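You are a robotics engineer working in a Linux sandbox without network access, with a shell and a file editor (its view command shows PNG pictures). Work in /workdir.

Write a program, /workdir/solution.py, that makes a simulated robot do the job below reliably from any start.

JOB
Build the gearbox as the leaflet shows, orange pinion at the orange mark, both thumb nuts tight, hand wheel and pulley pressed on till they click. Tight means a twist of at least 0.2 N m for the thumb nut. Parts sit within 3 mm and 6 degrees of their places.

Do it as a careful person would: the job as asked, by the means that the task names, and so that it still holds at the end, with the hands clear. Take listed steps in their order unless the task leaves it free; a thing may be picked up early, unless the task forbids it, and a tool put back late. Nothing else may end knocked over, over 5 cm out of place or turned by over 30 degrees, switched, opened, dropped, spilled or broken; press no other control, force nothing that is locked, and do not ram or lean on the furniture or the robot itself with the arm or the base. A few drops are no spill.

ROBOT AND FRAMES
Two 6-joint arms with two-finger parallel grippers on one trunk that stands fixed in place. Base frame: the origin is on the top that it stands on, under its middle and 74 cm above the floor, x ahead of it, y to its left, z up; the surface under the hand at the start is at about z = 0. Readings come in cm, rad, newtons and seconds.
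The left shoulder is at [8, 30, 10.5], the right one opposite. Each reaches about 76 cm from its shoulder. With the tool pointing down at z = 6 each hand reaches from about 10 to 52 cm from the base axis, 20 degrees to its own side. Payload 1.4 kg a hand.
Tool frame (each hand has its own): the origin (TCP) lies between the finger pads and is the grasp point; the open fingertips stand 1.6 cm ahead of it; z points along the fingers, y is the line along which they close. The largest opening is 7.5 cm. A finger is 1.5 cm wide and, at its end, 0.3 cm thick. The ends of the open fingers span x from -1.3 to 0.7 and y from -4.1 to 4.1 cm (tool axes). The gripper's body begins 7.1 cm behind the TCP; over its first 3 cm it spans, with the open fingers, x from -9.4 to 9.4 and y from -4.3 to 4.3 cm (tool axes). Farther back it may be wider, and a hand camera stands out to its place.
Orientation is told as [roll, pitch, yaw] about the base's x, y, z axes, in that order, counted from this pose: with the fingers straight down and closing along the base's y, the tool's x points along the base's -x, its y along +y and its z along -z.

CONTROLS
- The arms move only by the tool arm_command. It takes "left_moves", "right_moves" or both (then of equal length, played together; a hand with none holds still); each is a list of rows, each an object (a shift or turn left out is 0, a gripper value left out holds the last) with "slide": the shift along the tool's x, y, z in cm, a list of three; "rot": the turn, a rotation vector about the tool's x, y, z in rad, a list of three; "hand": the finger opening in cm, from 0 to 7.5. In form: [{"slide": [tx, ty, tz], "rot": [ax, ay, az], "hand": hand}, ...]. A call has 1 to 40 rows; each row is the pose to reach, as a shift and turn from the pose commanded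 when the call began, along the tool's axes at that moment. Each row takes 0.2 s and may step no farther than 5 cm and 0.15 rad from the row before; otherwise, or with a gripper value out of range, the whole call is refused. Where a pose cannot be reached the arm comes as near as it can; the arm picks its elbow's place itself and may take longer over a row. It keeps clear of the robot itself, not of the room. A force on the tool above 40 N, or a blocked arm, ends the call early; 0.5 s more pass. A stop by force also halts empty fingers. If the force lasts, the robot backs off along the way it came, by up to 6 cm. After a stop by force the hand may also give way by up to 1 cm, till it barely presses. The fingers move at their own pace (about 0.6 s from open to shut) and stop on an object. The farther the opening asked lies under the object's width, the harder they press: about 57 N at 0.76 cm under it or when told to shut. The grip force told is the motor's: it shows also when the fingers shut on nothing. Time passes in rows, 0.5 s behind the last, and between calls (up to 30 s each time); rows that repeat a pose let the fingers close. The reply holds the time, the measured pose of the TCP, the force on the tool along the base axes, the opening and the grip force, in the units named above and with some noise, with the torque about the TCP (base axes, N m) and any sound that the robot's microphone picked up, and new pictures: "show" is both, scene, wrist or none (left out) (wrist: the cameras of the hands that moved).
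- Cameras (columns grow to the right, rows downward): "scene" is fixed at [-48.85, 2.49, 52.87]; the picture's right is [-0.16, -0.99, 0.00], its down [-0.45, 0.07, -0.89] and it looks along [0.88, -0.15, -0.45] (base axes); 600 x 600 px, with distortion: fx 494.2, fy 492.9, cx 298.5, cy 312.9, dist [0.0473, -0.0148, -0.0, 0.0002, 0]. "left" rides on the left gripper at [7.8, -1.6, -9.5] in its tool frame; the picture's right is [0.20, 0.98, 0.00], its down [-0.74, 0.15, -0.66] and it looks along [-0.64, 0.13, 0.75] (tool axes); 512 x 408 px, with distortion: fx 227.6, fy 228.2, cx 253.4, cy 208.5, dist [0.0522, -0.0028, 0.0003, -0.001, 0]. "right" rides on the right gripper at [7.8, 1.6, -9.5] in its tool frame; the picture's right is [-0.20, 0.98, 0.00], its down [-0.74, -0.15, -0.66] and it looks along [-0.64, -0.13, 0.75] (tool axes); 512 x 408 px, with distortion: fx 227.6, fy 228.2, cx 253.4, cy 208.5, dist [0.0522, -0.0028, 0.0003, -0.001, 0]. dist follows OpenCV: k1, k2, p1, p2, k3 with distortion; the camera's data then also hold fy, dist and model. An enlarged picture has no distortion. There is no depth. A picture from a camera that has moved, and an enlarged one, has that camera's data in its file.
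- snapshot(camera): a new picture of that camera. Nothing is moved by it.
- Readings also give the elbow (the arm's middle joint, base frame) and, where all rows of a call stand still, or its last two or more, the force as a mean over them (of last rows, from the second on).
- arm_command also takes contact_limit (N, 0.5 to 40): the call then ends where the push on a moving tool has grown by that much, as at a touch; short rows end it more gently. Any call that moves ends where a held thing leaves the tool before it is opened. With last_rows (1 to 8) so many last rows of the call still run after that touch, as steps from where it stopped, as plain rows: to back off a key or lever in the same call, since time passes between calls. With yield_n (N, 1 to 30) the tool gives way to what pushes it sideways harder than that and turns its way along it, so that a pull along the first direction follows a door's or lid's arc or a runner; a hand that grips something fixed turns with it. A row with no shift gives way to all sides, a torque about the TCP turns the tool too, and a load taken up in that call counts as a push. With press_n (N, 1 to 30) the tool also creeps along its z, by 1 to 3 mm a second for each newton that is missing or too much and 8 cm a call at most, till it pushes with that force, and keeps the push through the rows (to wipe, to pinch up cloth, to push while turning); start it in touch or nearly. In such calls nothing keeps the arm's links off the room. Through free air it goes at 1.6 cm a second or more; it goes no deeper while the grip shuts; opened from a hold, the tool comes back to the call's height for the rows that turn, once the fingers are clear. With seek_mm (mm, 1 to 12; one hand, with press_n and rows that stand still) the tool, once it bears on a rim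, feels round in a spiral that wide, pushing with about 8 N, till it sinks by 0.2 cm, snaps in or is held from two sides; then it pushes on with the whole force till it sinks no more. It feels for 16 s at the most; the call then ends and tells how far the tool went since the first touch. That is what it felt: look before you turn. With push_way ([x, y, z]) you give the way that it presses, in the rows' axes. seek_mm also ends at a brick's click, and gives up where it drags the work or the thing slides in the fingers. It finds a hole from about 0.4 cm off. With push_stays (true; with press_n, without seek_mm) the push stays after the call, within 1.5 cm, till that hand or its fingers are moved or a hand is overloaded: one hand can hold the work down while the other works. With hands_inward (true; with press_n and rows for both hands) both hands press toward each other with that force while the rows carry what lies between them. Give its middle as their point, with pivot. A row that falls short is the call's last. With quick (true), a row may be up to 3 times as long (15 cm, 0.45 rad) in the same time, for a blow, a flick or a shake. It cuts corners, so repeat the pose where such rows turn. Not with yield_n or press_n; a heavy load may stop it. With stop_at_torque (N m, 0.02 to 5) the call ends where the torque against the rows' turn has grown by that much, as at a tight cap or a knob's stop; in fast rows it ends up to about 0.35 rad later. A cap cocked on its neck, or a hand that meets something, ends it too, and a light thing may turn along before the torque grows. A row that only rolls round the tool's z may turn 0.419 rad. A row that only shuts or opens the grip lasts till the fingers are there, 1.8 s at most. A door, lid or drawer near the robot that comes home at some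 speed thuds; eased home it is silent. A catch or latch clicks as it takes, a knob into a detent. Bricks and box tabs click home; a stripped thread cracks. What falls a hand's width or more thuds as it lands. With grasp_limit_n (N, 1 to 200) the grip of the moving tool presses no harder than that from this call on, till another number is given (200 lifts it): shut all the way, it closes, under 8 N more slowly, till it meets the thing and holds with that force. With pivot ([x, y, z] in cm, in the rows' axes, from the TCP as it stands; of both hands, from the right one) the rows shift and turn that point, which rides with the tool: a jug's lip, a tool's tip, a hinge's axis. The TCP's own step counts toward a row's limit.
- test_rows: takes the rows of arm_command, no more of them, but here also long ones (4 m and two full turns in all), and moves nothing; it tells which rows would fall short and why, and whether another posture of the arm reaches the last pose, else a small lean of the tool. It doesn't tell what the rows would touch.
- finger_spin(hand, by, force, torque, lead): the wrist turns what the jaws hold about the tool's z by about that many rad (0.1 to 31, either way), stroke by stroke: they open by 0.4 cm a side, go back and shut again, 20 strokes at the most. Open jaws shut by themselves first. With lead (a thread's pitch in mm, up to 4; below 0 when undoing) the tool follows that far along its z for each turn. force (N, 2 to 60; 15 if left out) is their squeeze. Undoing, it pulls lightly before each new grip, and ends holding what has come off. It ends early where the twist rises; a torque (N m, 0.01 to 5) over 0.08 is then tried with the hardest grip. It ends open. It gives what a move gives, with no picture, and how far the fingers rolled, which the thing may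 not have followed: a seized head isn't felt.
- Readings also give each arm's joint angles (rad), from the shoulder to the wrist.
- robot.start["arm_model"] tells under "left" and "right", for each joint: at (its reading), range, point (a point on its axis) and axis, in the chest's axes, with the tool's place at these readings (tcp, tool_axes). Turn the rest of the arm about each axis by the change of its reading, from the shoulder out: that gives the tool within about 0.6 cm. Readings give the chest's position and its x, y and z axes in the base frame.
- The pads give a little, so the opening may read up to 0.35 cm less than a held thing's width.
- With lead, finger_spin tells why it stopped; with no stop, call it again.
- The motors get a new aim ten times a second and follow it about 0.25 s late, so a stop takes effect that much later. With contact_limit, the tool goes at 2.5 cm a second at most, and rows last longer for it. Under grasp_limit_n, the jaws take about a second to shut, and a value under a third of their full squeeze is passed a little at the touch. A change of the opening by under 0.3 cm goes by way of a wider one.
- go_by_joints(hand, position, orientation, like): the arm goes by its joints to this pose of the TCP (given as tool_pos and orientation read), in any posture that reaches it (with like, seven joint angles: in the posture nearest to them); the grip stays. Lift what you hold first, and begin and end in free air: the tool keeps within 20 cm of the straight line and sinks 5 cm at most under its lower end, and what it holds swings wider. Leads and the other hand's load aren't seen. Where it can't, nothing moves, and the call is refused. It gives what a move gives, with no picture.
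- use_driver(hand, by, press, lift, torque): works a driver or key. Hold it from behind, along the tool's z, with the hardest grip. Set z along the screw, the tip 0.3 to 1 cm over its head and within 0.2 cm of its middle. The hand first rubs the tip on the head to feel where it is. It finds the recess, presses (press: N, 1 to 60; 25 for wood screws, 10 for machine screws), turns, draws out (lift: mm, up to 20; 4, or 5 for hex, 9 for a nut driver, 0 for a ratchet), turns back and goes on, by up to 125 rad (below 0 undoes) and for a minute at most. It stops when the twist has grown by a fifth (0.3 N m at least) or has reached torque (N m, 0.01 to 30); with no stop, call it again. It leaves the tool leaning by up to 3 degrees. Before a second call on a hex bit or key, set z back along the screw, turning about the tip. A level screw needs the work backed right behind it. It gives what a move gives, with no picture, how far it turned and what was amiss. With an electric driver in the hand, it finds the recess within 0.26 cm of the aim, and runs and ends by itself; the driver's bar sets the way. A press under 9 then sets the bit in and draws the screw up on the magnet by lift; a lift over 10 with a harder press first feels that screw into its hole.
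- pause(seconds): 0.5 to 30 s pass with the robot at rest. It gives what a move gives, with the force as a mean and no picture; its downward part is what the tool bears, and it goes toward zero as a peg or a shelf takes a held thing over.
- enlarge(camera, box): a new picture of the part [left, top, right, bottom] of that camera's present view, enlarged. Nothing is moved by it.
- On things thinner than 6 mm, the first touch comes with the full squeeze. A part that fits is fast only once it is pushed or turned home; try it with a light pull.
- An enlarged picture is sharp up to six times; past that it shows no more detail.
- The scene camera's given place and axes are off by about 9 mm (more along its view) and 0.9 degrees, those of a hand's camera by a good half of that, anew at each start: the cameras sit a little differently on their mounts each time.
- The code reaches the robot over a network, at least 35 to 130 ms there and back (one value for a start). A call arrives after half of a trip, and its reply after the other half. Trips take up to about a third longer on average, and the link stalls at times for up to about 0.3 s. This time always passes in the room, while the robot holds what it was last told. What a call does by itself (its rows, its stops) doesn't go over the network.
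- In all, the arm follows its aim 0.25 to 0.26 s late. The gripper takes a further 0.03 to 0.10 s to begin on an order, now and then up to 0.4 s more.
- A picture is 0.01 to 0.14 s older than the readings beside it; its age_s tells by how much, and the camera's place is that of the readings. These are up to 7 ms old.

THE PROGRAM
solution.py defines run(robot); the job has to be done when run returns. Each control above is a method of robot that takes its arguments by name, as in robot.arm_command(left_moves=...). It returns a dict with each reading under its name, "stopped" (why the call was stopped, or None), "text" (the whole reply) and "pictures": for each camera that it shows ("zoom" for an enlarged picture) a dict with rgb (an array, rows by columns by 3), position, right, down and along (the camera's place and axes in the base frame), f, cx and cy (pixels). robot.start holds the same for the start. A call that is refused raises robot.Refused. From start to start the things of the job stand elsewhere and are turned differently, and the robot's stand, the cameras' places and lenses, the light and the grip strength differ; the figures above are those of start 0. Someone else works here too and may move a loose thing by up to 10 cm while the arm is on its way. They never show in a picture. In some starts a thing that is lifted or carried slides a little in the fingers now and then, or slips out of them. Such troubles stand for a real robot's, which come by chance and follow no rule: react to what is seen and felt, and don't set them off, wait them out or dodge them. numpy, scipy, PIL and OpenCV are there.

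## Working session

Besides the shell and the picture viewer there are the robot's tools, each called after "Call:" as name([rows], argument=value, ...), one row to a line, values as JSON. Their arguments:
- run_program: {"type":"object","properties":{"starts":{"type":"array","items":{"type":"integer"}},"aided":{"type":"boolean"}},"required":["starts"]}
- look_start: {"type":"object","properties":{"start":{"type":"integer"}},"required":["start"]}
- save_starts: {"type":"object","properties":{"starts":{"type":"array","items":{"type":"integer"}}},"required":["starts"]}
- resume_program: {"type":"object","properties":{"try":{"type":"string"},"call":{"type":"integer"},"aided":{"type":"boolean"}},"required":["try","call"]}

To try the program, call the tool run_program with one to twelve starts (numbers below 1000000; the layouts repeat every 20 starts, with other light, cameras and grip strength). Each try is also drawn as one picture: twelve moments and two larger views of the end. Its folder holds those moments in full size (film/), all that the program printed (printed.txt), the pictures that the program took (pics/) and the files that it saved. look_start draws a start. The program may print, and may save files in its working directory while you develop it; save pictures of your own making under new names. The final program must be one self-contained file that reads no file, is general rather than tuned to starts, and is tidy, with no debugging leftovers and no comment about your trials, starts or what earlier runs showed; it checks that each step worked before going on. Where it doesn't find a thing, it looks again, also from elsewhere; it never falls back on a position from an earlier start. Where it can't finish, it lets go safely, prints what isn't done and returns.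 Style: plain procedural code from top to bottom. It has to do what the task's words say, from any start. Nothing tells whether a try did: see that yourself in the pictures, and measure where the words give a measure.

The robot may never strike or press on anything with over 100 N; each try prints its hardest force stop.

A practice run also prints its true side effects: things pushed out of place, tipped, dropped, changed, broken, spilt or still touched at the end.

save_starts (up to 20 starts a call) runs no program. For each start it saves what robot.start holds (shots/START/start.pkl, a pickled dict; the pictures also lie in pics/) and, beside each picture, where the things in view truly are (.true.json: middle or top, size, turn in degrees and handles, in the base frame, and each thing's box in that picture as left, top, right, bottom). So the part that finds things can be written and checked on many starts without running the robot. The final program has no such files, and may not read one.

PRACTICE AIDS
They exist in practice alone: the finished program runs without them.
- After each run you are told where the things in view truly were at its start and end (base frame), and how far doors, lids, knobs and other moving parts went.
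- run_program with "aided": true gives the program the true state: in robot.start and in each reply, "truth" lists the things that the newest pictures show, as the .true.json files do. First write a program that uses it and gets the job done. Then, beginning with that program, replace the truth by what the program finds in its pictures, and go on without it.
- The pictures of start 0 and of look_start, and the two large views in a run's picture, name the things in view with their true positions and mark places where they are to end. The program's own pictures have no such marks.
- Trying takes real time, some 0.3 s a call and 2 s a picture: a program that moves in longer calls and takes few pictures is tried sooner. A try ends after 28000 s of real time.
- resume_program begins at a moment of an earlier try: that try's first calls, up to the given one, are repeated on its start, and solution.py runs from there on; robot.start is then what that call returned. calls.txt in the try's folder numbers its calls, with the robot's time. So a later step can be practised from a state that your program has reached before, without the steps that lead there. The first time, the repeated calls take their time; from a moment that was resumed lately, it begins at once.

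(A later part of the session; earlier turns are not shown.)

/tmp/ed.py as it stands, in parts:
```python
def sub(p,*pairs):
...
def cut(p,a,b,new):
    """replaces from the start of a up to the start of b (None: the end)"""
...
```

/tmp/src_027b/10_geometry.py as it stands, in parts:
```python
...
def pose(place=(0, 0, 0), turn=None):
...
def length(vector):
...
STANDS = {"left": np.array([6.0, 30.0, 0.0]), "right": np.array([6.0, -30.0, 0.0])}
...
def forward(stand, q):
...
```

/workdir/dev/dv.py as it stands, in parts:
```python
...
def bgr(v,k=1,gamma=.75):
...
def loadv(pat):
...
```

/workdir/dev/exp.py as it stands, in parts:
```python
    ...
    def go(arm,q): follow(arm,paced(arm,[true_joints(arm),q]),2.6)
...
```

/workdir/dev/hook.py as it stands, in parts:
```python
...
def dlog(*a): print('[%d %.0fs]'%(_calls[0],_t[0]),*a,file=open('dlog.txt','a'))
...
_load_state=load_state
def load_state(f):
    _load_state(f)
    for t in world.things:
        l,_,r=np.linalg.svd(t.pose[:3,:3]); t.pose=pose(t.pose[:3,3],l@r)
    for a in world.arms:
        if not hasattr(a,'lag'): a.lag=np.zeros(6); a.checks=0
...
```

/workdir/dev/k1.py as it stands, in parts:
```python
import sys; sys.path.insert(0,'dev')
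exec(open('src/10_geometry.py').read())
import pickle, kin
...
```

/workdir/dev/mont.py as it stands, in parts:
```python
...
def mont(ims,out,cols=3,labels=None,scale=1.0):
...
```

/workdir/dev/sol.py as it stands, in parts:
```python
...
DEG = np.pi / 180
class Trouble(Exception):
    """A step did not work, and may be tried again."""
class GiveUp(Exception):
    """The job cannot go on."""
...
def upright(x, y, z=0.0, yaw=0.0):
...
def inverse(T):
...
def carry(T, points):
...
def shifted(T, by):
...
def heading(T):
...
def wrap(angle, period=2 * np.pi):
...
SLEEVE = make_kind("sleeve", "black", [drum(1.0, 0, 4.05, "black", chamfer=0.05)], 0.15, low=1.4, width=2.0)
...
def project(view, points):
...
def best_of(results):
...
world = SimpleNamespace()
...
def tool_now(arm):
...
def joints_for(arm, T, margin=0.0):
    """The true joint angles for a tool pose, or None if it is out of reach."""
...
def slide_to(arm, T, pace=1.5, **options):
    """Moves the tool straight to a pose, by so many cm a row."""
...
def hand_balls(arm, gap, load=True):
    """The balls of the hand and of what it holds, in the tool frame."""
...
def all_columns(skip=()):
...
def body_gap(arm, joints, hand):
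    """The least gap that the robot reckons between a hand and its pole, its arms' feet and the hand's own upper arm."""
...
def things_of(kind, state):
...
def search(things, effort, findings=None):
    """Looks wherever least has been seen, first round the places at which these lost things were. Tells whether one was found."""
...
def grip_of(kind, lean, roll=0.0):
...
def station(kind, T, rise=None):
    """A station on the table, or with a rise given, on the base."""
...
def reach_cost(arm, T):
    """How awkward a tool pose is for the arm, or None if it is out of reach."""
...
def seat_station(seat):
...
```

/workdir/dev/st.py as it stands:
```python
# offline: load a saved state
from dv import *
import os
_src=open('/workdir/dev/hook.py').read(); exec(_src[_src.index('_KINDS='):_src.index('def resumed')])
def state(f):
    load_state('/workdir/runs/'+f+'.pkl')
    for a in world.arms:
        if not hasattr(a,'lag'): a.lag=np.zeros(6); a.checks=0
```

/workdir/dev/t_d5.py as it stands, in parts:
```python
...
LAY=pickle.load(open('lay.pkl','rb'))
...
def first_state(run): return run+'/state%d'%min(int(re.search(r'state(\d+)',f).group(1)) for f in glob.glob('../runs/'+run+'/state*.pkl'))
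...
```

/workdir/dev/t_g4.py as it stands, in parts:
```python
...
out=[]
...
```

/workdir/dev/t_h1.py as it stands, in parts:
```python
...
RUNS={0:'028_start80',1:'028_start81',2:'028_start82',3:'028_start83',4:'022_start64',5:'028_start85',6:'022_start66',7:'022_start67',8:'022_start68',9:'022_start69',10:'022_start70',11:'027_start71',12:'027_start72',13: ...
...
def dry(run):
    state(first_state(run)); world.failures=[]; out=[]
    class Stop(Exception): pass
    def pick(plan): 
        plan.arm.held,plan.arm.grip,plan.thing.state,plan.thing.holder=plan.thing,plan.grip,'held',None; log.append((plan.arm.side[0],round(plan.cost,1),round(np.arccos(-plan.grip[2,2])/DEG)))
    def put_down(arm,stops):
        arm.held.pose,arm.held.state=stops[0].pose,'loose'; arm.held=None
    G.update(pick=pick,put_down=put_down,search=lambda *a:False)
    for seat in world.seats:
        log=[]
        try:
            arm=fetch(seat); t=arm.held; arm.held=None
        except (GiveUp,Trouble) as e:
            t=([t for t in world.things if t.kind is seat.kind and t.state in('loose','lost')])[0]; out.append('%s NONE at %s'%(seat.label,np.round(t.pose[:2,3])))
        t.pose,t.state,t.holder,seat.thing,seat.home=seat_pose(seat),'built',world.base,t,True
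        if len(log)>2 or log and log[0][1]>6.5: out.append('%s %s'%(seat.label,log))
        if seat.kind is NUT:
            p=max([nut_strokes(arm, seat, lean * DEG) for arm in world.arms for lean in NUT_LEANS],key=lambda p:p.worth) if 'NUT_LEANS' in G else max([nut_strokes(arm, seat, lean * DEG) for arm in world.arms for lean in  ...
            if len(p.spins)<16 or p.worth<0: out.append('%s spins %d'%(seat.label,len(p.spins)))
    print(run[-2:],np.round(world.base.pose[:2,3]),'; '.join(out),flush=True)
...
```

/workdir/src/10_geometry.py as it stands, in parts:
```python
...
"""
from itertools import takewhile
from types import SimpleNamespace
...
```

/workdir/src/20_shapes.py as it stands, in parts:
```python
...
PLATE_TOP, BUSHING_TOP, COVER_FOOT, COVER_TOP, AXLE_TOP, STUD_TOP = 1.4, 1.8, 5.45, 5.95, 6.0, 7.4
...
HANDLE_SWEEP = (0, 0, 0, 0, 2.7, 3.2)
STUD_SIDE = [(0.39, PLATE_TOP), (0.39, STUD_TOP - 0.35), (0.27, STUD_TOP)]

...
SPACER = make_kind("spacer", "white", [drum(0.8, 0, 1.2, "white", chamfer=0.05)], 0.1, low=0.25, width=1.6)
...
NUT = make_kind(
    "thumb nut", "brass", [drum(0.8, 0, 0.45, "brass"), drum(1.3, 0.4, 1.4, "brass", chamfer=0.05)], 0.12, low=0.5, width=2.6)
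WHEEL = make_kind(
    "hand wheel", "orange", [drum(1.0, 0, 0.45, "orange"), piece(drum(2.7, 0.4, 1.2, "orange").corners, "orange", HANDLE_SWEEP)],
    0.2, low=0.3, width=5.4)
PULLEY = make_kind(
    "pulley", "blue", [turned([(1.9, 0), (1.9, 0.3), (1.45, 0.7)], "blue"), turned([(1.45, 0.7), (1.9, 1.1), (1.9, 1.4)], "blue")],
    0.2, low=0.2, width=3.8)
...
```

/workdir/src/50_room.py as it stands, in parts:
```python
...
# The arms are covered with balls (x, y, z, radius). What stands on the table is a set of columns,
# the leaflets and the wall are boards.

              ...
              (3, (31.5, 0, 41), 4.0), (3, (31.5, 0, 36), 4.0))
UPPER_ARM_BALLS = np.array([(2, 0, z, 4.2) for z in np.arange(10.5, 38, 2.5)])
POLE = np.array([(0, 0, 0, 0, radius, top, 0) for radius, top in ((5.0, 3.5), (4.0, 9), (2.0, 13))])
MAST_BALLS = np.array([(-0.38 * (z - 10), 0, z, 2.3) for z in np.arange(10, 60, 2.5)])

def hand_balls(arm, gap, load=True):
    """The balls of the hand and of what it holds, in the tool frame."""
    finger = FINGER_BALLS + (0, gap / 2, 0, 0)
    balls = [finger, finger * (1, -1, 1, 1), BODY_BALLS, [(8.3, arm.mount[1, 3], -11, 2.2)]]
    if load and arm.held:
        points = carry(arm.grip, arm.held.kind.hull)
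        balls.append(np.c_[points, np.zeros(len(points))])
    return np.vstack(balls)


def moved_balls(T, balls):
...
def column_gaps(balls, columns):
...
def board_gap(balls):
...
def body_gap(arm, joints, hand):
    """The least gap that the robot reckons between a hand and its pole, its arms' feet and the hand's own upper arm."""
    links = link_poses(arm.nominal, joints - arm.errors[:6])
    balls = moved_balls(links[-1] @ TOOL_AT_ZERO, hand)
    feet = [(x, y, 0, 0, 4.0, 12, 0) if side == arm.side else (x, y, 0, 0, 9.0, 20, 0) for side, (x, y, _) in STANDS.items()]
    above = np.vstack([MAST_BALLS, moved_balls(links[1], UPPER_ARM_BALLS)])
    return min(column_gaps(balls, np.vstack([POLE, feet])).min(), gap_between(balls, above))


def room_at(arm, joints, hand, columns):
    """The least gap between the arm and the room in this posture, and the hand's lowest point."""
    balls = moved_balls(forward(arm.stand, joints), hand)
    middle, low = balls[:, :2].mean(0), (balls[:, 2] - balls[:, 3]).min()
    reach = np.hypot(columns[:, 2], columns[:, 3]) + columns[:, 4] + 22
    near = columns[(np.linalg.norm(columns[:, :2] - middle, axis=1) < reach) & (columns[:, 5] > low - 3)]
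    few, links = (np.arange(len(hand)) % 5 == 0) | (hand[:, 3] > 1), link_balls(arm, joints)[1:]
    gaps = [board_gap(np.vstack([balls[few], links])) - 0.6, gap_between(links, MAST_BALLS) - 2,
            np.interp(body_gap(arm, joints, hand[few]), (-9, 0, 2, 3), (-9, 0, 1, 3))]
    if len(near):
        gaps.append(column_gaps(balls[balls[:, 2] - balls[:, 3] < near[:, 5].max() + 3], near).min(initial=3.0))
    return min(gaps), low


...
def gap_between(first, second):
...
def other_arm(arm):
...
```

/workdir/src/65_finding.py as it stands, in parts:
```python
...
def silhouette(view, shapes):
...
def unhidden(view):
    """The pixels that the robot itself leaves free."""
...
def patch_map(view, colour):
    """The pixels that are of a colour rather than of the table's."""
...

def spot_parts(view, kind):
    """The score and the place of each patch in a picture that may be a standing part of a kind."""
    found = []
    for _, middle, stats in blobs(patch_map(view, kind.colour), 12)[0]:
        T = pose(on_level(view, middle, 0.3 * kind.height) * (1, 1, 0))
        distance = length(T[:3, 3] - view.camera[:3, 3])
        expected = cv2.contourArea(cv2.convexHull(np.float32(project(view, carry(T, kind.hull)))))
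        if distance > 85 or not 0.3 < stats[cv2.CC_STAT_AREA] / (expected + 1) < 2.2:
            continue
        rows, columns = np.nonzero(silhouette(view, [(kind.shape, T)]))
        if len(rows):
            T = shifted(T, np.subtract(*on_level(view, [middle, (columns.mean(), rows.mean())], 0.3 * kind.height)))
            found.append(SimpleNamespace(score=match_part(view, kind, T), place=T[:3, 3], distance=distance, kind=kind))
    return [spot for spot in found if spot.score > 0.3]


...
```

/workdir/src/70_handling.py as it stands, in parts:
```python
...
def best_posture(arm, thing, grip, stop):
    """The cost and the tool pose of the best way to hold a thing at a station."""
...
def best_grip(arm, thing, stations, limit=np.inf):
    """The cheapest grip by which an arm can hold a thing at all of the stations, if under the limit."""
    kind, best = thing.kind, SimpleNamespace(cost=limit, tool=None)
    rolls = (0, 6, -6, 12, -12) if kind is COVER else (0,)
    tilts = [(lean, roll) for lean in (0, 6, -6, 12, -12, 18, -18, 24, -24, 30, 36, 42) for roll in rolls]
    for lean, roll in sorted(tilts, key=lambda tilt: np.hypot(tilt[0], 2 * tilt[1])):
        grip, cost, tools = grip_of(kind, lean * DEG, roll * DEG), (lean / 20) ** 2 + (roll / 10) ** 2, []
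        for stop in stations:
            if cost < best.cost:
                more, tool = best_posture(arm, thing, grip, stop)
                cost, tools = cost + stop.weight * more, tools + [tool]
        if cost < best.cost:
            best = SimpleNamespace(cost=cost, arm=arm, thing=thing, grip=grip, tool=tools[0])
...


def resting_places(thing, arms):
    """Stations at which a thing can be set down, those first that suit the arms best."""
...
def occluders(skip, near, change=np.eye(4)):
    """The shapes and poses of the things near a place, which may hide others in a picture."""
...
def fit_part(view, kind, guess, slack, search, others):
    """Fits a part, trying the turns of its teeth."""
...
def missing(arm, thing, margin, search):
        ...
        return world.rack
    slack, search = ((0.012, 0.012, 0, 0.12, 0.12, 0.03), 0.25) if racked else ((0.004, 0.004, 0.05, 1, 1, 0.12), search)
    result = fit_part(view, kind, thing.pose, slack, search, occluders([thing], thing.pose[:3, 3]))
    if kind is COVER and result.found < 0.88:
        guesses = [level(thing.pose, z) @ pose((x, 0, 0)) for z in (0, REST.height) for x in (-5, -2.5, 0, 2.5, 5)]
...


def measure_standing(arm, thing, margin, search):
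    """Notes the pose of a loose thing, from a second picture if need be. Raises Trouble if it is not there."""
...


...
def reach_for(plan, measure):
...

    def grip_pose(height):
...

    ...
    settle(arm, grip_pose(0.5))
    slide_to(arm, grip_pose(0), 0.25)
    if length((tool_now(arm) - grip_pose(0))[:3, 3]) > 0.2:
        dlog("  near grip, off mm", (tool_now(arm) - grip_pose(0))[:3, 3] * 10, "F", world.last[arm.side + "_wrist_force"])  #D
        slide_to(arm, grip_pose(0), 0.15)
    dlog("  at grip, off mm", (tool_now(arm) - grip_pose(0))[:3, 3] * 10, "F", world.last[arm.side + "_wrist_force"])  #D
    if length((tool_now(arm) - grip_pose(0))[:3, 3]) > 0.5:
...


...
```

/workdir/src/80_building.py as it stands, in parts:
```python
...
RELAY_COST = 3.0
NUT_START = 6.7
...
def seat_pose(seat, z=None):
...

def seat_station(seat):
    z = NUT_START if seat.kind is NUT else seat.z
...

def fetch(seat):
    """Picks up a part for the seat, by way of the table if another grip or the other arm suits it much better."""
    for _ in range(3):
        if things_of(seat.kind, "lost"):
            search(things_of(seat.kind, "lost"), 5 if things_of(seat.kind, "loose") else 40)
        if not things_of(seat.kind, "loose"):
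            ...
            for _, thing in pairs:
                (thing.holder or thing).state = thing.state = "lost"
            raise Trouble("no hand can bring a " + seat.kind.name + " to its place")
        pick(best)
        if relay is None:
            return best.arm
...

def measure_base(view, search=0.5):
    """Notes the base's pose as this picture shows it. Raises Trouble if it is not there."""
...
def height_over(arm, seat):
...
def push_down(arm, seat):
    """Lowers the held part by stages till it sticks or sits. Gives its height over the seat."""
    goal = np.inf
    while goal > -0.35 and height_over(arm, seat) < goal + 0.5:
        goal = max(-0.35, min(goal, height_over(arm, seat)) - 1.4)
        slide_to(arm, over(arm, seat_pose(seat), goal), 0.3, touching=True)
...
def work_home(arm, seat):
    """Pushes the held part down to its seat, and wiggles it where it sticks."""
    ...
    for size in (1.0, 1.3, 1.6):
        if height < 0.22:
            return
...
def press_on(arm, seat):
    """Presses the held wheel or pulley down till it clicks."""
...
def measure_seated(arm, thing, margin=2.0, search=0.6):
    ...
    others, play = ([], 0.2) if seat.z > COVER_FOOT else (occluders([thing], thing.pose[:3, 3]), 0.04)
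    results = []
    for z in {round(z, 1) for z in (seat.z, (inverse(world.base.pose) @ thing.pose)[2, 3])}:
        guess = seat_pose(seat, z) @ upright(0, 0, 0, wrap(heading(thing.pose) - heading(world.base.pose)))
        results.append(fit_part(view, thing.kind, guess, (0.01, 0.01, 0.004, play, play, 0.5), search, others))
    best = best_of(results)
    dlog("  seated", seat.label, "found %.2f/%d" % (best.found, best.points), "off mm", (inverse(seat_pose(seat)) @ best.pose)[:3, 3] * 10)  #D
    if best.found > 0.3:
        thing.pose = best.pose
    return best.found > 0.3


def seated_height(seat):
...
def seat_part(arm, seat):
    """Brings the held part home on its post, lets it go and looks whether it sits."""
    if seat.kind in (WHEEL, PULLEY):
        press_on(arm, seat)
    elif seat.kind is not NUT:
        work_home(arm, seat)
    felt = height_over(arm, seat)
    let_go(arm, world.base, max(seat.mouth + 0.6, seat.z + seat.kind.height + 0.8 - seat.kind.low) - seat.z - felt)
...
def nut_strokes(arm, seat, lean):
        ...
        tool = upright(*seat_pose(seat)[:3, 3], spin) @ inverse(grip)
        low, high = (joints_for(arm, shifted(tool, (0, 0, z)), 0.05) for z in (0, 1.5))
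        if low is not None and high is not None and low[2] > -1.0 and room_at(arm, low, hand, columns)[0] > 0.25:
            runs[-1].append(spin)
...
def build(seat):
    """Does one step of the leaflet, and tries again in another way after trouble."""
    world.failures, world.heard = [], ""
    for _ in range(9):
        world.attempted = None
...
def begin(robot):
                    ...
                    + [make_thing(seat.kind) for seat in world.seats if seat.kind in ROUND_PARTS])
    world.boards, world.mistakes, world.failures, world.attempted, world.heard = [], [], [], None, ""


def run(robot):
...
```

```bash
cd /workdir; cp -r src /tmp/src_028; python3 - <<'E'
exec(open('/workdir/dev/ed.py').read())
sub('src/10_geometry.py','from itertools import takewhile','from contextlib import suppress\nfrom itertools import takewhile')
sub('src/20_shapes.py','STUD_SIDE = [(0.39, PLATE_TOP), ','STUD_SIDE = [(0.39, PLATE_TOP - 0.7), ')
sub('src/50_room.py','UPPER_ARM_BALLS = np.array([(2, 0, z, 4.2) for z in np.arange(10.5, 38, 2.5)])',
'''UPPER_ARM_BALLS = np.array([(2, 0, z, 3.8) for z in np.arange(10.5, 38, 2.5)])
FOOT_BALLS = np.array([(0, y, 2.7, 4.7) for y in np.linspace(-7.4, 7.4, 7)] + [(0, 0, z, 5.4) for z in (5, 7.5, 10)])''',
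'[(8.3, arm.mount[1, 3], -11, 2.2)]','[(7.9, arm.mount[1, 3], -11.2, 2.0)]',
'''    feet = [(x, y, 0, 0, 4.0, 12, 0) if side == arm.side else (x, y, 0, 0, 9.0, 20, 0) for side, (x, y, _) in STANDS.items()]
    above = np.vstack([MAST_BALLS, moved_balls(links[1], UPPER_ARM_BALLS)])
    return min(column_gaps(balls, np.vstack([POLE, feet])).min(), gap_between(balls, above))''',
'''    columns = np.vstack([POLE, (*other_arm(arm).nominal[:2, 3], 0, 0, 9.0, 20, 0)])
    body = [MAST_BALLS, moved_balls(links[1], UPPER_ARM_BALLS)] + [FOOT_BALLS + (*stand, 0) for stand in STANDS.values()]
    return min(column_gaps(balls, columns).min(), gap_between(balls, np.vstack(body)))''',
'board_gap(np.vstack([balls[few], links])) - 0.6,','board_gap(np.vstack([balls[few], links])) - world.board_margin,',
'''    for _ in range(3):
        if length((tool_now(arm) - forward(arm.stand, goal))[:3, 3]) < 0.35:
            return''','''    for limit in (0.35, 0.5, 1.0):
        if length((tool_now(arm) - forward(arm.stand, goal))[:3, 3]) < limit:
            return''')
sub('src/70_handling.py','24, -24, 30, 36, 42) for roll','24, -24, 30, 36, 42, 47, 51) for roll',
'''    slack, search = ((0.012, 0.012, 0, 0.12, 0.12, 0.03), 0.25) if racked else ((0.004, 0.004, 0.05, 1, 1, 0.12), search)
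    result = fit_part(view, kind, thing.pose, slack, search, occluders([thing], thing.pose[:3, 3]))
''','''    others = occluders([thing], thing.pose[:3, 3])
    if racked:
        result = fit_part(view, kind, thing.pose, (0.012, 0.012, 0, 0.12, 0.12, 0.03), 0.25, others)
    else:
        height_slack = 0.1 + 0.008 * length((thing.pose - world.base.pose)[:2, 3])
        result = fit_part(view, kind, thing.pose, (0.004, 0.004, 0.05, 1, 1, height_slack), search, others)
        result = best_of([result, fit_part(view, kind, result.pose, (0.004, 0.004, 0.05, 1, 1, 0.15), 0.15, others)])
''')
sub('src/80_building.py','''                (thing.holder or thing).state = thing.state = "lost"
            raise''','''                (thing.holder or thing).state = thing.state = "lost"
                world.mistakes.append((thing.kind, thing.pose[:3, 3]))
            world.board_margin -= 0.8
            raise''',
'''    if best.found > 0.3:
        thing.pose = best.pose
    return best.found > 0.3
''','''    if best.found > 0.3:
        thing.pose = best.pose
    return best.found > 0.3 or thing.kind is not SPACER and filled_share(view, thing.kind, thing.pose) > 0.55
''',
'''    if seat.kind in (WHEEL, PULLEY):
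        press_on(arm, seat)
    elif seat.kind is not NUT:
        work_home(arm, seat)
''','''    with suppress(Trouble):
        if seat.kind in (WHEEL, PULLEY):
            press_on(arm, seat)
        elif seat.kind is not NUT:
            work_home(arm, seat)
''',
'for z in (0, 1.5))\n        if low','for z in (0.2, 1.5))\n        if low',
'room_at(arm, low, hand, columns)[0] > 0.25:','room_at(arm, low, hand, columns)[0] > 0.2:',
'''    world.failures, world.heard = [], ""
''','''    world.failures, world.heard, world.board_margin = [], "", BOARD_MARGIN
''',
'''world.attempted, world.heard = [], [], [], None, ""
''','''world.attempted, world.heard = [], [], [], None, ""
    world.board_margin = BOARD_MARGIN
''')
sub('src/50_room.py','MAST_BALLS = ','BOARD_MARGIN = 0.6\nMAST_BALLS = ')
sub('src/65_finding.py','''def spot_parts(''','''def filled_share(view, kind, T):
    """How much of the room that a part at a pose takes up in a picture is of its colour."""
    inside = silhouette(view, [(kind.shape, T)]) * unhidden(view)
    return (inside * patch_map(view, kind.colour)).sum() / (inside.sum() + 1)


def spot_parts(''')
sub('dev/st.py',"    for a in world.arms:","    world.board_margin=0.6\n    for a in world.arms:")
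sub('dev/hook.py',"    _load_state(f)\n","    _load_state(f); world.board_margin=0.6\n")
E
cd dev; (python3 t_h1.py 0 1 2 3 4 5 6 7 8 9 > /tmp/h1a.txt 2>&1 &  python3 t_h1.py 10 11 12 13 14 15 17 18 19 > /tmp/h1b.txt 2>&1; wait); sleep 5; cat /tmp/h1a.txt /tmp/h1b.txt | cut -c1-420
```

```text
80 [ 31. -25.] hand wheel [('r', np.float64(7.4), 47)]
81 [21.  3.] 
82 [ 31. -23.] 
83 [ 31. -16.] 
64 [21. -8.] output gear NONE at [0. 0.]
85 [ 30. -16.] hand wheel [('r', np.float64(8.8), 51)]
66 [29.  9.] 
67 [32.  6.] 
68 [26.  8.] 
69 [31.  8.] spacer on axle 2 NONE at [ 9. 17.]
70 [ 27. -15.] sleeve 2 NONE at [ 4. 22.]; hand wheel NONE at [ 65. -21.]
71 [31.  7.] 
72 [ 27. -24.] hand wheel NONE at [0. 0.]
93 [ 19. -19.] sleeve 2 NONE at [60. 21.]
74 [23. -4.] 
75 [ 34. -11.] 
97 [25. -7.] 
78 [22. -3.] 
99 [28. 39.] spacer on axle 2 NONE at [61. 52.]; sleeve 2 [('l', np.float64(6.8), 36), ('l', np.float64(0.0), 0)]
```

```bash
cd /workdir/dev; cat > t_j2.py <<'E'
from st import *
from t_d5 import first_state,LAY
from t_h1 import RUNS
def diag(kind,thing,stop,leans=(-42,-36,-30,-24,-12,0,12,24,36),rolls=(0,)):
    for arm in world.arms:
        print(' ',arm.side,'rel',(stop.pose-arm.stand)[:2,3].round(1))
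        for lean in leans:
          for roll in rolls:
            grip=grip_of(kind,lean*DEG,roll*DEG); res=[]
            for spin in np.arange(72)*5*DEG:
                tool=stop.pose@upright(0,0,0,spin)@inverse(grip)
                costs=[reach_cost(arm,shifted(tool,(0,0,z))) for z in (stop.rise,0)]
                if None in costs: continue
                hand,columns=hand_balls(arm,stop.gap,False),all_columns([thing])
                j=joints_for(arm,tool)
                room=min(room_at(arm,joints_for(arm,shifted(tool,(0,0,z))),hand,columns)[0] for z in (0,1.5,stop.rise))
                allb=moved_balls(tool,hand)
                res.append((round(float(room),2),round(float(column_gaps(allb,columns).min()),1),round(float(body_gap(arm,j,hand)),1),round(float(max(costs)),1),(j/DEG).round().astype(int).tolist()))
            if res: print('    lean',lean,roll,len(res),sorted(res)[-1:])
if __name__=='__main__':
    print([v['centre'] for v in LAY[9].values() if 'spacer' in v['name']])
    state(first_state(RUNS[9])); world.failures=[]
    t=min(things_of(SPACER,'loose'),key=lambda t:length(t.pose[:2,3]-(9,17))); diag(SPACER,t,station(SPACER,t.pose))
    state('028_start93/state412'); world.failures=[]
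    seat=[s for s in world.seats if s.label=='sleeve 2'][0]; diag(SLEEVE,things_of(SLEEVE,'loose')[0],seat_station(seat))
E
python3 t_j2.py
```

```text
[[38.5, 9.7, 0.6], [21.8, 17.6, 0.6], [48.9, 45.2, 0.6]]
  left rel [  3.2 -12.2]
    lean -42 0 52 [(0.06, 0.9, -0.1, 0.0, [-64, 27, 30, -15, 6, -6])]
    lean -36 0 53 [(0.03, 0.9, -0.1, 0.0, [-64, 21, 34, -18, 6, -7])]
    lean -30 0 56 [(0.01, 0.9, -0.0, 0.0, [-65, 15, 37, -22, 5, -8])]
    lean -24 0 61 [(-0.01, 1.1, 0.2, 0.0, [-68, 9, 40, -25, 4, -7])]
    lean -12 0 59 [(0.04, 1.1, 0.3, 0.0, [-69, -4, 47, -31, 2, -9])]
    lean 0 0 52 [(-0.0, 1.2, -0.0, 0.0, [-71, -18, 55, -36, 1, -11])]
    lean 12 0 46 [(-0.63, 0.6, -0.6, 0.5, [-73, -34, 61, -38, -4, -23])]
    lean 24 0 40 [(-1.4, 0.1, -1.4, 1.0, [-84, -48, 66, -38, -14, -36])]
    lean 36 0 19 [(-2.06, -0.0, -2.1, 1.7, [-44, -22, 59, -22, 34, 115])]
  right rel [ 1.7 47.4]
    lean -42 0 14 [(-1.6, -1.6, -1.3, 1.0, [70, 37, 8, -58, -41, 110])]
    lean -36 0 14 [(-1.23, -1.2, -1.4, 1.0, [71, 36, 5, -53, -35, 110])]
    lean -30 0 14 [(-1.31, -0.7, -1.4, 1.0, [73, 36, 2, -48, -29, 111])]
    lean -24 0 16 [(-1.41, -0.6, -1.4, 1.1, [75, 36, -2, -43, -23, 112])]
    lean -12 0 17 [(-1.97, -0.6, -12.8, 0.7, [78, 43, -17, -28, -12, 104])]
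    lean 0 0 25 [(-9.0, 0.2, -16.1, 1.1, [83, 44, -23, -21, -1, 113])]
    lean 12 0 45 [(-9.0, 1.0, -13.8, 0.0, [88, 47, -29, -30, -2, -7])]
    lean 24 0 40 [(-9.0, 1.5, -10.6, 0.0, [87, 34, -6, -52, -4, -7])]
    lean 36 0 36 [(-1.04, 1.6, -1.0, 0.0, [86, 25, 12, -73, -9, -11])]
  left rel [  3.7 -49. ]
    lean -42 0 8 [(-3.88, -3.9, -0.2, 0.8, [-68, 46, -14, -36, 43, -96])]
    lean -36 0 7 [(-3.34, 0.6, -12.1, 0.9, [-101, 40, -9, -41, -34, 104])]
    lean -30 0 7 [(-2.19, 0.6, -11.7, 0.9, [-100, 40, -12, -37, -28, 105])]
    lean -24 0 5 [(-2.74, -2.7, -1.2, 0.7, [-72, 44, -21, -28, 25, -100])]
    lean -12 0 2 [(-5.28, -2.4, -5.3, 1.4, [-77, 42, -21, -26, 12, -114])]
    lean 24 0 24 [(-8.36, -1.1, -9.4, 0.3, [-82, 43, -27, -31, 21, 53])]
    lean 36 0 28 [(-0.95, -1.0, -0.7, 0.0, [-83, 27, 4, -67, 10, 12])]
  right rel [ 1.8 11.5]
    lean -36 0 3 [(-2.69, 0.5, -2.7, 0.8, [134, -5, 54, -21, 23, -37])]
    lean -30 0 16 [(-1.51, -1.5, -1.2, 0.7, [36, -4, 50, -21, -19, 35])]
    lean -24 0 31 [(-1.04, -1.0, -1.2, 0.6, [39, -11, 51, -22, -17, 39])]
    lean -12 0 53 [(-0.67, -0.7, -0.8, 0.1, [84, -10, 45, -23, 1, -8])]
    lean 0 0 50 [(-0.92, -0.9, -1.0, 0.1, [65, -27, 53, -26, -1, 39])]
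    lean 12 0 40 [(-0.9, -0.9, -0.8, 0.1, [77, -38, 56, -28, 6, 35])]
    lean 24 0 32 [(-0.65, -0.5, -0.7, 0.6, [88, -52, 61, -29, 13, 34])]
    lean 36 0 8 [(-1.56, -1.2, -1.7, 1.1, [43, -46, 62, -19, -37, -82])]
```

```bash
cd /workdir; python3 - <<'E'
exec(open('/workdir/dev/ed.py').read())
sub('src/50_room.py','BOARD_MARGIN = 0.6\n','',
'board_gap(np.vstack([balls[few], links])) - world.board_margin,','board_gap(np.vstack([balls[few], links])) - 0.6 + 0.8 * world.daring,',
'np.interp(body_gap(arm, joints, hand[few]), (-9','np.interp(body_gap(arm, joints, hand[few]) + 0.3 * world.daring, (-9',
'''# the leaflets and the wall are boards.''','''# the leaflets and the wall are boards. Daring, from 0 to 2, trims the margins for a part in a tight spot.''')
cut('src/80_building.py','def seat_station(seat):','def measure_base(','''def let_go_height(seat):
    """How far over its seat a part is let go. A sleeve in a tight spot slides down the rest of its stud."""
    return NUT_START - seat.z if seat.kind is NUT else 1.3 * world.daring * (seat.kind is SLEEVE)


def seat_station(seat):
    z = seat.z + let_go_height(seat)
    return station(seat.kind, seat_pose(seat, z), seat.mouth + 0.6 - z)


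def best_pick(seat):
    """The best way to pick up a part for the seat, and where to set it down if another grip or arm suits the seat much better."""
    pairs = sorted(((arm, thing) for arm in world.arms for thing in things_of(seat.kind, "loose")),
                   key=lambda pair: abs(length((pair[1].pose - pair[0].stand)[:2, 3]) - 30))
    best, goal, relay = SimpleNamespace(cost=np.inf, tool=None), seat_station(seat), None
    for arm, thing in pairs:
        plan = best_grip(arm, thing, [station(thing.kind, thing.pose), goal], best.cost)
        best = best if plan.tool is None else plan
    for taker in world.arms if best.cost > RELAY_COST else ():
        last = best_grip(taker, pairs[0][1], [goal], best.cost - RELAY_COST)
        for giver, thing in pairs if last.tool is not None else ():
            first = best_grip(giver, thing, [station(thing.kind, thing.pose)], best.cost - RELAY_COST - last.cost)
            for stop in resting_places(thing, (giver, taker)) if first.tool is not None else ():
                cost = RELAY_COST + first.cost + last.cost + sum(
                    stop.weight * best_posture(plan.arm, thing, plan.grip, stop)[0] for plan in (first, last))
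                if cost < best.cost:
                    best, relay = SimpleNamespace(**{**vars(first), "cost": cost}), stop
    return best, relay


def fetch(seat):
    """Picks up a part for the seat. Gives the arm that holds it."""
    for _ in range(3):
        if things_of(seat.kind, "lost"):
            search(things_of(seat.kind, "lost"), 5 if things_of(seat.kind, "loose") else 40)
        if not things_of(seat.kind, "loose"):
            raise GiveUp("the " + seat.kind.name + " is nowhere to be seen")
        plan, relay = best_pick(seat)
        while plan.tool is None and world.daring < 2:
            world.daring += 1
            dlog("  daring", world.daring)  #D
            plan, relay = best_pick(seat)
        if plan.tool is None:
            world.daring = 0
            for thing in things_of(seat.kind, "loose"):
                note_mistake(thing)
            raise Trouble("no hand can bring a " + seat.kind.name + " to its place")
        pick(plan)
        if relay is None:
            return plan.arm
        put_down(plan.arm, [relay])
    raise Trouble("the " + seat.kind.name + " was handed about in vain")


''')
sub('src/80_building.py','''    goal = np.inf
    while goal > -0.35 and height_over(arm, seat) < goal + 0.5:
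        goal = max(-0.35, min(goal, height_over(arm, seat)) - 1.4)''','''    goal, lowest = np.inf, let_go_height(seat) - 0.35
    while goal > lowest and height_over(arm, seat) < goal + 0.5:
        goal = max(lowest, min(goal, height_over(arm, seat)) - 1.4)''',
'        if height < 0.22:','        if height < let_go_height(seat) + 0.22:',
'world.heard, world.board_margin = [], "", BOARD_MARGIN','world.heard, world.daring = [], "", 0',
'    world.board_margin = BOARD_MARGIN\n','',
'''    world.boards, world.mistakes, world.failures, world.attempted, world.heard = [], [], [], None, ""''','''    world.boards, world.mistakes, world.failures, world.attempted, world.heard, world.daring = [], [], [], None, "", 0''',
'''    results = []
    for z in {round(z, 1) for z in (seat.z, (inverse(world.base.pose) @ thing.pose)[2, 3])}:
        guess = seat_pose(seat, z) @ upright(0, 0, 0, wrap(heading(thing.pose) - heading(world.base.pose)))
        results.append(fit_part(view, thing.kind, guess, (0.01, 0.01, 0.004, play, play, 0.5), search, others))
    best = best_of(results)
''','''    spin = upright(0, 0, 0, wrap(heading(thing.pose) - heading(world.base.pose)))
    best = best_of(fit_part(view, thing.kind, seat_pose(seat, z) @ spin, (0.01, 0.01, 0.004, play, play, slack), reach, others)
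                   for z, slack, reach in ((seat.z, 0.2, 0.2), (seat.z + seated_height(seat), 0.5, search)))
''')
sub('src/70_handling.py','''def measure_standing(''','''def note_mistake(thing):
    """Notes that a thing is not to be had where it was thought to be, nor what it holds."""
    world.mistakes.append((thing.kind, thing.pose[:3, 3]))
    for other in world.things:
        if other is thing or other.holder is thing:
            other.state = "lost"
    thing.holder = None


def measure_standing(''','''        world.mistakes.append((thing.kind, thing.pose[:3, 3]))
        for other in world.things:
            if other is absent or other.holder is absent:
                other.state = "lost"
        absent.holder = None
''','''        note_mistake(absent)
''','''    slide_to(arm, grip_pose(0), 0.25)
    if length((tool_now(arm) - grip_pose(0))[:3, 3]) > 0.2:
        dlog("  near grip, off mm", (tool_now(arm) - grip_pose(0))[:3, 3] * 10, "F", world.last[arm.side + "_wrist_force"])  #D
        slide_to(arm, grip_pose(0), 0.15)
''','''    with suppress(Trouble):
        slide_to(arm, grip_pose(0), 0.25)
        if length((tool_now(arm) - grip_pose(0))[:3, 3]) > 0.2:
            dlog("  near grip, off mm", (tool_now(arm) - grip_pose(0))[:3, 3] * 10, "F", world.last[arm.side + "_wrist_force"])  #D
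            slide_to(arm, grip_pose(0), 0.15)
''')
sub('src/80_building.py','                note_mistake(thing)','                note_mistake(thing.holder or thing)')
sub('dev/st.py',"world.board_margin=0.6","world.daring=0")
sub('dev/hook.py',"world.board_margin=0.6","world.daring=0")
sub('dev/t_h1.py',"        log=[]\n","        log=[]; world.daring=0\n","if len(log)>2 or","if world.daring: out.append('daring %d'%world.daring)\n        if world.daring or len(log)>2 or","round(plan.cost,1)","round(float(plan.cost),1)")
E
cd dev; time python3 t_h1.py 9 13 19; cat ../src/60_calibration.py
```

```text
69 [31.  8.] daring 1; spacer on axle 2 [('l', 2.4, 0)]
93 [ 19. -19.] daring 1; sleeve 2 [('l', 6.3, 42)]
99 [28. 39.] daring 1; spacer on axle 2 [('l', 8.3, 47)]; sleeve 2 [('l', 6.8, 36), ('l', 0.0, 0)]


# ---------------------------------------------------------------------------------- calibration

def learn_table_colour(arm, views):
    pixels = np.vstack([view.rgb[:170:4, ::4].reshape(-1, 3) for view in views]).astype(float) + 8
    ratios = np.log(pixels[:, [0, 2]] / pixels[:, [1]])
    middle = np.log((TABLE_RGB[[0, 2]] + 8) / (TABLE_RGB[1] + 8))
    for width in (0.2, 0.1, 0.05):
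        near = (np.abs(ratios - middle) < width).all(1) & (pixels[:, 1] > 40)
        middle = np.median(ratios[near], 0) if near.any() else middle
    if near.any():
        arm.table = np.median(pixels[near, 1]) * np.exp([middle[0], 0, middle[1]]) - 8


def sighting(view, result, turn_noise, shift_noise):
    """A fitted pose as the camera sees it, weighted by how sure it is."""
    spread = np.linalg.inv(result.information + 1e-3 * np.eye(6)) + np.diag(np.repeat([turn_noise, shift_noise], 3) ** 2)
    return SimpleNamespace(q=view.q, way=view.way, seen=inverse(view.camera) @ result.pose,
                           weight=np.linalg.inv(np.linalg.cholesky(spread)))


def find_fingers(arm, views):
    """Finds the open fingers, which stay put in the pictures while the background changes."""
    steady = SimpleNamespace(**vars(views[0]))
    place_view(steady).rgb = np.median([view.rgb for view in views], axis=0)
    starts = [shifted(steady.tool, steady.camera[:3, 2] * depth) for depth in np.arange(-2.4, 2.5, 0.8)]
    results = [fit(steady, OPEN_FINGERS, steady.tool, (0.012, 0.012, 0.012, 1, 1, 1), 1.5, start=T) for T in starts]
    best = max(results, key=lambda result: result.found)
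    if best.found > 0.4:
        arm.fingers = sighting(steady, best, 0.4 * DEG, 0.02)
        arm.errors[18:24] = to_twist(inverse(arm.fingers.seen @ arm.mount))


def blobs(mask, least=6):
    """The middle, the area and the box of each patch in a mask, and the patches' labels."""
    count, labels, stats, middles = cv2.connectedComponentsWithStats(mask.astype(np.uint8))
    return [(label, middles[label], stats[label]) for label in range(1, count) if stats[label, cv2.CC_STAT_AREA] >= least], labels


def share_of(view, colour, points):
    pixels = project(view, points)
    pixels = pixels[in_picture(view, pixels)]
    return float(sample(likeness(view, colour), pixels).mean()) if len(pixels) else 0.0


def ring(half_x, half_y, z, count=40):
    turns = np.arange(count) * 2 * np.pi / count
    ways = np.c_[np.cos(turns), np.sin(turns)]
    return np.c_[ways / np.abs(ways).max(1, keepdims=True) * (half_x, half_y), np.full(count, z)]


def find_empty_base(view):
    """The fit of the bare base in a picture: four brass bushings in a row beside the orange mark."""
    patches, _ = blobs(cv2.morphologyEx(np.uint8(likeness(view, "brass") > 0.3), cv2.MORPH_CLOSE, np.ones((3, 3))))
    spots, eye, best = [on_level(view, middle, 1.7) for _, middle, _ in patches], view.camera[:3, 3], None
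    for first in spots:
        for last in spots:
            span = length(last - first) / (AXLE_X[3] - AXLE_X[0])
            thirds = [first + (last - first) * k / 3 for k in (1, 2)]
            if not 0.7 < span < 1.4 or any(min(length(spot - third) for spot in spots) > 0.7 for third in thirds):
                continue
            middle = eye + ((first + last) / 2 - eye) / span
            guess = upright(*(middle - (0, 0, 1.7)), np.arctan2(*(last - first)[1::-1]))
            if share_of(view, "orange", carry(guess, ring(1.2, 0.4, PLATE_TOP) + (-6.6, -2.9, 0))) < 0.15:
                continue
            if share_of(view, "table", carry(guess, ring(15, 6.5, 0))) < 0.3:
                continue
            result = None
            for _ in range(2):
                result = fit(view, BASE.shape, guess, (0.08, 0.08, 0.05, 1, 1, 1), 0.4, start=result and result.pose)
            if result.found > 0.55 and (best is None or result.found > best.found):
                best = result
    return best


def calibration_misfit(values):
    base, rows = upright(values[0], values[1], 0, values[2]), []
    for arm, errors in zip(world.arms, values[3:].reshape(2, -1)):
        arm.errors, arm.stand = errors, arm.nominal @ from_twist(errors[24:])
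        mount = camera_in_tool(arm)
        rows.append((errors - USUAL_ERRORS) / ERROR_SIZES)
        rows.append((tool_at(arm, arm.home, 0) - forward(arm.nominal, arm.home))[:3, 3] / 0.5)
        if arm.fingers:
            rows.append(arm.fingers.weight @ to_twist(inverse(mount @ arm.fingers.seen)))
        for view in arm.sightings:
            miss = view.weight @ to_twist(inverse(tool_at(arm, view.q, view.way) @ mount @ view.seen) @ base)
            rows.append(miss * (1 + miss @ miss / 25) ** -0.25)
    return np.concatenate(rows)


def calibrate():
    """Fits the arms' errors and the base's place to all views of the base and the finger tips."""
    values = np.r_[world.base.pose[:2, 3], heading(world.base.pose), np.concatenate([arm.errors for arm in world.arms])]
    values = least_squares(calibration_misfit, values, method="lm", max_nfev=400, xtol=1e-5, ftol=1e-4).x
    calibration_misfit(values)
    world.base.pose = upright(values[0], values[1], 0, values[2])


def shows_base(arm, joints):
    """Whether the base's bushings and mark would be in plain view in this posture."""
    tool = forward(arm.stand, joints)
    view = SimpleNamespace(camera=tool @ camera_in_tool(arm), f=arm.lens[0], centre=arm.lens[1])
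    pixels = project(view, carry(world.base.pose, [(-9, -3.5, 1.2), (-9, 2, 1.2), (8, -2, 1.2), (8, 2, 1.2), (0, 0, 1.2)]))
    hidden = any((hit_depths(view, pixels, shape, T, 0.2) < np.inf).any() for shape, T in hand_shapes(tool, WIDEST))
    return not hidden and np.all((pixels > 20) & (pixels < PICTURE_SIZE - 20))


def base_postures(arm, count=8):
    """Postures with the base in view, as unlike as can be, in an order that makes short ways."""
    middle = carry(world.base.pose, (0, 0, PLATE_TOP))
    choices = [joints for joints in viewpoints(arm, middle, (20, 25, 31), rolls=(0, -14, 14)) if shows_base(arm, joints)]
    if not choices:
        return []
    spread = np.array(choices) * (3, 1.5, 1.5, 1.5, 2, 0.8)
    chosen = [int(np.linalg.norm(spread - np.median(spread, 0), axis=1).argmin())]
    while len(chosen) < min(count, len(choices)):
        chosen.append(int(np.linalg.norm(spread[:, None] - spread[chosen], axis=2).min(1).argmax()))
    postures = [arm.q]
    while chosen:
        nearest = min(chosen, key=lambda index: np.abs(choices[index] - postures[-1]).max())
        chosen.remove(nearest)
        postures.append(choices[nearest])
    return postures[1:]


def calibrate_by(views):
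    """Calibrates the arms by pictures of the open fingers and the bare base. Tells whether they show the base."""
    seen = []
    for arm in world.arms:
        own = [view for view in views if view.arm is arm]
        learn_table_colour(arm, own)
        find_fingers(arm, own)
        arm.sightings = []
        for view in own:
            result = find_empty_base(place_view(view))
            view.layers = {}
            if result:
                arm.sightings.append(sighting(view, result, 0.08 * DEG, 0.025))
                seen.append(result)
    if seen:
        world.base.pose, world.base.state = max(seen, key=lambda result: result.found * result.points).pose, "fixed"
        calibrate()
    for arm in world.arms:  #D
        dlog("calibrated", arm.side, bool(arm.fingers), np.array([length(v.weight @ to_twist(inverse(tool_at(arm, v.q, v.way) @ camera_in_tool(arm) @ v.seen) @ world.base.pose)) for v in arm.sightings]).round().astype(int), arm.errors[:6] / DEG, arm.errors[27:], world.base.pose[:2, 3])  #D
    return bool(seen)
real	1m20.779s
user	1m20.290s
sys	0m0.113s
```

```bash
cd /workdir; for r in 81 82; do awk '/== cover/{f=1} /== thumb nut 1/{f=0} f' runs/028_start$r/dlog.txt | grep -v "hover miss" | cut -c1-170; echo; done; for r in 83 85 97; do awk '/== cover/{f=1} /== thumb nut 1/{f=0} f' runs/028_start$r/dlog.txt | grep -E "home|seated|entered" | cut -c1-170; done
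```

```text
[397 676s] == cover cpu 56
[397 676s] pick cover left cost 0.4 lean 0 [46.11  3.76  1.6 ]
[399 681s]   stand cover found 0.97/176 match 1.00 moved mm [ 4.42  0.61 -0.58] z 1.54
[402 684s]   stand cover found 0.98/175 match 1.00 moved mm [-0.5  -0.28  0.34] z 1.58
[404 688s]   at grip, off mm [0.71 0.47 0.54] F [0.0, -0.8, 2.2]
[405 689s]   shut: gap 4.92 grip N 55.6
[408 697s]   held cover found 1.00/126 wide 1.00 moved mm [-0.22  0.09  0.07] wide [-0.31  0.11  0.22] [ 0.03 -0.21] gap 4.92
[408 697s]   base found 0.88/89 moved mm [0.11 0.65 0.18] turned -0.02
[411 700s]   held cover found 0.95/128 wide 0.95 moved mm [-0.15  0.12  0.07] wide [-0.31  0.15  0.2 ] [ 0.05 -0.18] gap 4.92
[413 705s]   entered mm [ 0.43 -0.58 -7.54] F [0.0, 0.5, 2.3]
[414 707s]   home mm [ 0.33 -0.44  7.08] F [0.9, -4.0, 10.2]
[416 714s]   home mm [ 0.29 -0.88  7.  ] F [1.0, -2.3, 9.0]
[418 720s]   home mm [ 0.53 -0.71  6.52] F [0.2, -3.9, 10.7]
[420 727s]   home mm [ 0.2  -1.01  6.63] F [2.0, -2.9, 9.6]
[424 731s]   base found 0.96/82 moved mm [-0.01 -0.32 -0.22] turned 0.11
[424 731s]   seated cover found 0.94/176 off mm [0.21 0.   5.43]
[424 731s] ! cover: the cover is not home
[431 745s]   base found 0.71/169 moved mm [-0.05 -0.22  0.71] turned -0.26
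[431 745s]   base in doubt [(0.85, 0.71), (0.84, 0.71), (0.47, 0.77), (0.52, 0.7)] [-0.05 -0.22  0.71]
[431 745s]   seated cover found 0.93/175 off mm [0.13 0.5  4.62]
[434 751s]   base found 0.74/127 moved mm [0.78 1.1  0.29] turned 0.05
[434 751s]   seated cover found 0.93/175 off mm [0.21 0.54 4.72]
[436 754s]   at grip, off mm [ 0.15  1.2  -0.09] F [0.9, 1.0, 1.9]
[437 756s]   shut: gap 4.94 grip N 56.8
[438 758s]   home mm [-0.11 -0.02  4.98] F [0.9, 6.8, 4.5]
[440 764s]   home mm [-0.08  0.17  5.55] F [-1.4, 0.9, 8.2]
[442 771s]   home mm [-0.15 -0.05  5.62] F [-1.5, 3.0, 7.7]
[444 778s]   home mm [-0.04  0.05  5.23] F [-0.5, 3.5, 8.4]
[448 781s]   base found 0.89/84 moved mm [-0.62 -0.83 -0.25] turned 0.06
[448 781s]   seated cover found 0.94/174 off mm [0.15 1.04 5.58]
[448 781s] ! cover: the cover is not home
[454 793s]   base found 0.70/130 moved mm [0.53 1.05 0.49] turned 0.15
[454 793s]   base in doubt [(0.72, 0.7), (0.71, 0.58), (0.42, 0.55), (0.44, 0.48)] [0.53 1.05 0.49]
[454 793s]   seated cover found 0.98/177 off mm [0.3  0.65 6.16]
[457 798s]   base found 1.00/79 moved mm [ 0.08 -0.48 -0.25] turned -0.11
[457 798s]   seated cover found 0.98/180 off mm [0.2  0.6  6.01]
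[459 802s]   at grip, off mm [-0.09  1.13  1.18] F [0.4, -0.8, 2.2]
[460 803s]   shut: gap 4.91 grip N 56.0
[461 805s]   home mm [-0.38 -0.22  5.75] F [0.4, 2.3, 10.3]
[463 811s]   home mm [-1.08  0.57  1.96] F [2.2, -1.0, 4.4]
[467 814s]   base found 0.69/172 moved mm [-2.24  0.4   0.08] turned 0.16
[467 814s]   base in doubt [(0.56, 0.69), (0.58, 0.66), (0.41, 0.83), (0.6, 0.56)] [-2.24  0.4   0.08]
[467 814s]   seated cover found 0.97/176 off mm [ 0.18  0.59 -0.04]

[444 798s] == cover cpu 94
[444 798s] pick cover right cost 0.2 lean 0 [39.92 -6.72  1.6 ]
[446 803s]   stand cover found 0.92/171 match 1.00 moved mm [ 1.28  4.54 -3.81] z 1.22
[449 806s]   stand cover found 0.91/174 match 1.00 moved mm [ 1.09 -0.9  -1.03] z 1.12
[451 810s]   at grip, off mm [0.33 0.42 0.83] F [-0.1, -1.0, 2.0]
[452 811s]   shut: gap 4.91 grip N 50.1
[455 818s]   held cover found 0.98/145 wide 0.97 moved mm [-0.35  0.23  0.23] wide [-0.48  0.19  0.45] [-0.07  0.04] gap 4.91
[455 818s]   base found 0.90/82 moved mm [ 1.93 -0.36  0.59] turned -0.17
[458 822s]   held cover found 0.99/144 wide 0.99 moved mm [-0.23  0.24  0.19] wide [-0.41  0.21  0.38] [ 0.   -0.06] gap 4.91
[460 826s]   entered mm [ 0.66  0.09 -8.23] F [0.8, -2.5, 1.9]
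[461 828s]   home mm [ 0.37 -0.17  4.96] F [3.3, 1.0, 10.5]
[463 835s]   home mm [-0.08 -0.16  4.6 ] F [-2.4, 1.6, 9.7]
[465 842s]   home mm [0.06 0.39 4.81] F [1.8, 1.9, 10.6]
[467 848s]   home mm [0.16 0.33 4.8 ] F [2.0, 1.5, 9.5]
[471 852s]   base found 0.93/70 moved mm [-1.23 -1.54  0.78] turned 0.12
[471 852s]   seated cover found 0.94/172 off mm [0.5  0.47 5.53]
[471 852s] ! cover: the cover is not home
[476 857s]   base found 0.98/90 moved mm [ 0.53  0.48 -0.01] turned 0.03
[476 857s]   seated cover found 0.98/166 off mm [0.38 0.45 5.41]
[479 860s]   base found 1.00/73 moved mm [ 0.5   0.64 -0.38] turned 0.01
[479 860s]   seated cover found 0.95/176 off mm [0.23 0.44 5.41]
[481 864s]   at grip, off mm [0.68 0.15 0.77] F [-0.3, -1.2, 1.9]
[482 866s]   shut: gap 4.93 grip N 50.2
[483 867s]   home mm [-0.4   0.22  4.52] F [-6.2, -4.8, 10.1]
[485 874s]   home mm [0.35 0.26 4.93] F [0.3, 0.5, 11.6]
[487 880s]   home mm [-0.08 -0.03  4.96] F [-0.9, 0.9, 11.1]
[489 887s]   home mm [0.06 0.49 4.82] F [-1.0, -0.6, 10.8]
[493 890s]   base found 0.86/73 moved mm [0.56 0.77 2.22] turned 0.13
[493 890s]   seated cover found 0.98/167 off mm [ 0.09  0.3  -1.83]

[448 808s]   entered mm [-0.01  0.95 -9.09] F [0.5, 1.2, 2.1]
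[449 809s]   home mm [0.04 0.6  2.81] F [-2.0, 2.0, 7.6]
[451 816s]   home mm [ 1.29 -0.12 -0.18] F [0.5, -1.4, 5.7]
[455 819s]   seated cover found 0.99/173 off mm [ 0.09 -0.18  0.55]
[439 768s]   entered mm [-0.26  0.24 -9.2 ] F [-0.9, -0.6, 1.5]
[440 770s]   home mm [-0.31  0.66  0.16] F [1.6, 0.7, 8.0]
[444 773s]   seated cover found 1.00/179 off mm [ 0.02 -0.26  0.31]
[436 772s]   entered mm [-0.52 -0.05 -9.79] F [1.3, -1.0, 1.6]
[437 774s]   home mm [-0.12  0.19  0.18] F [0.9, 3.8, 8.6]
[441 778s]   seated cover found 0.96/179 off mm [-0.07 -0.46 -0.13]
```

```bash
cd /workdir/dev; cat > t_j3.py <<'E'
from dv import *
V=loadv('028_start81/v/*seated_cover*'); W=loadv('028_start82/v/*seated_cover*'); print(len(V),len(W))
ims=[]
for v in [V[0],V[2],V[3],V[5],V[6],W[0],W[2],W[3]]:
    c=project(v,carry(v.base,(0,0,6))); im=bgr(v)
    ims.append(cv2.getRectSubPix(im,(330,260),tuple(np.clip(c,(165,130),(347,278)).astype(float))))
mont(ims,'/tmp/a.png',3,None,1.55)
E
python3 t_j3.py
```

```text
7 4
```

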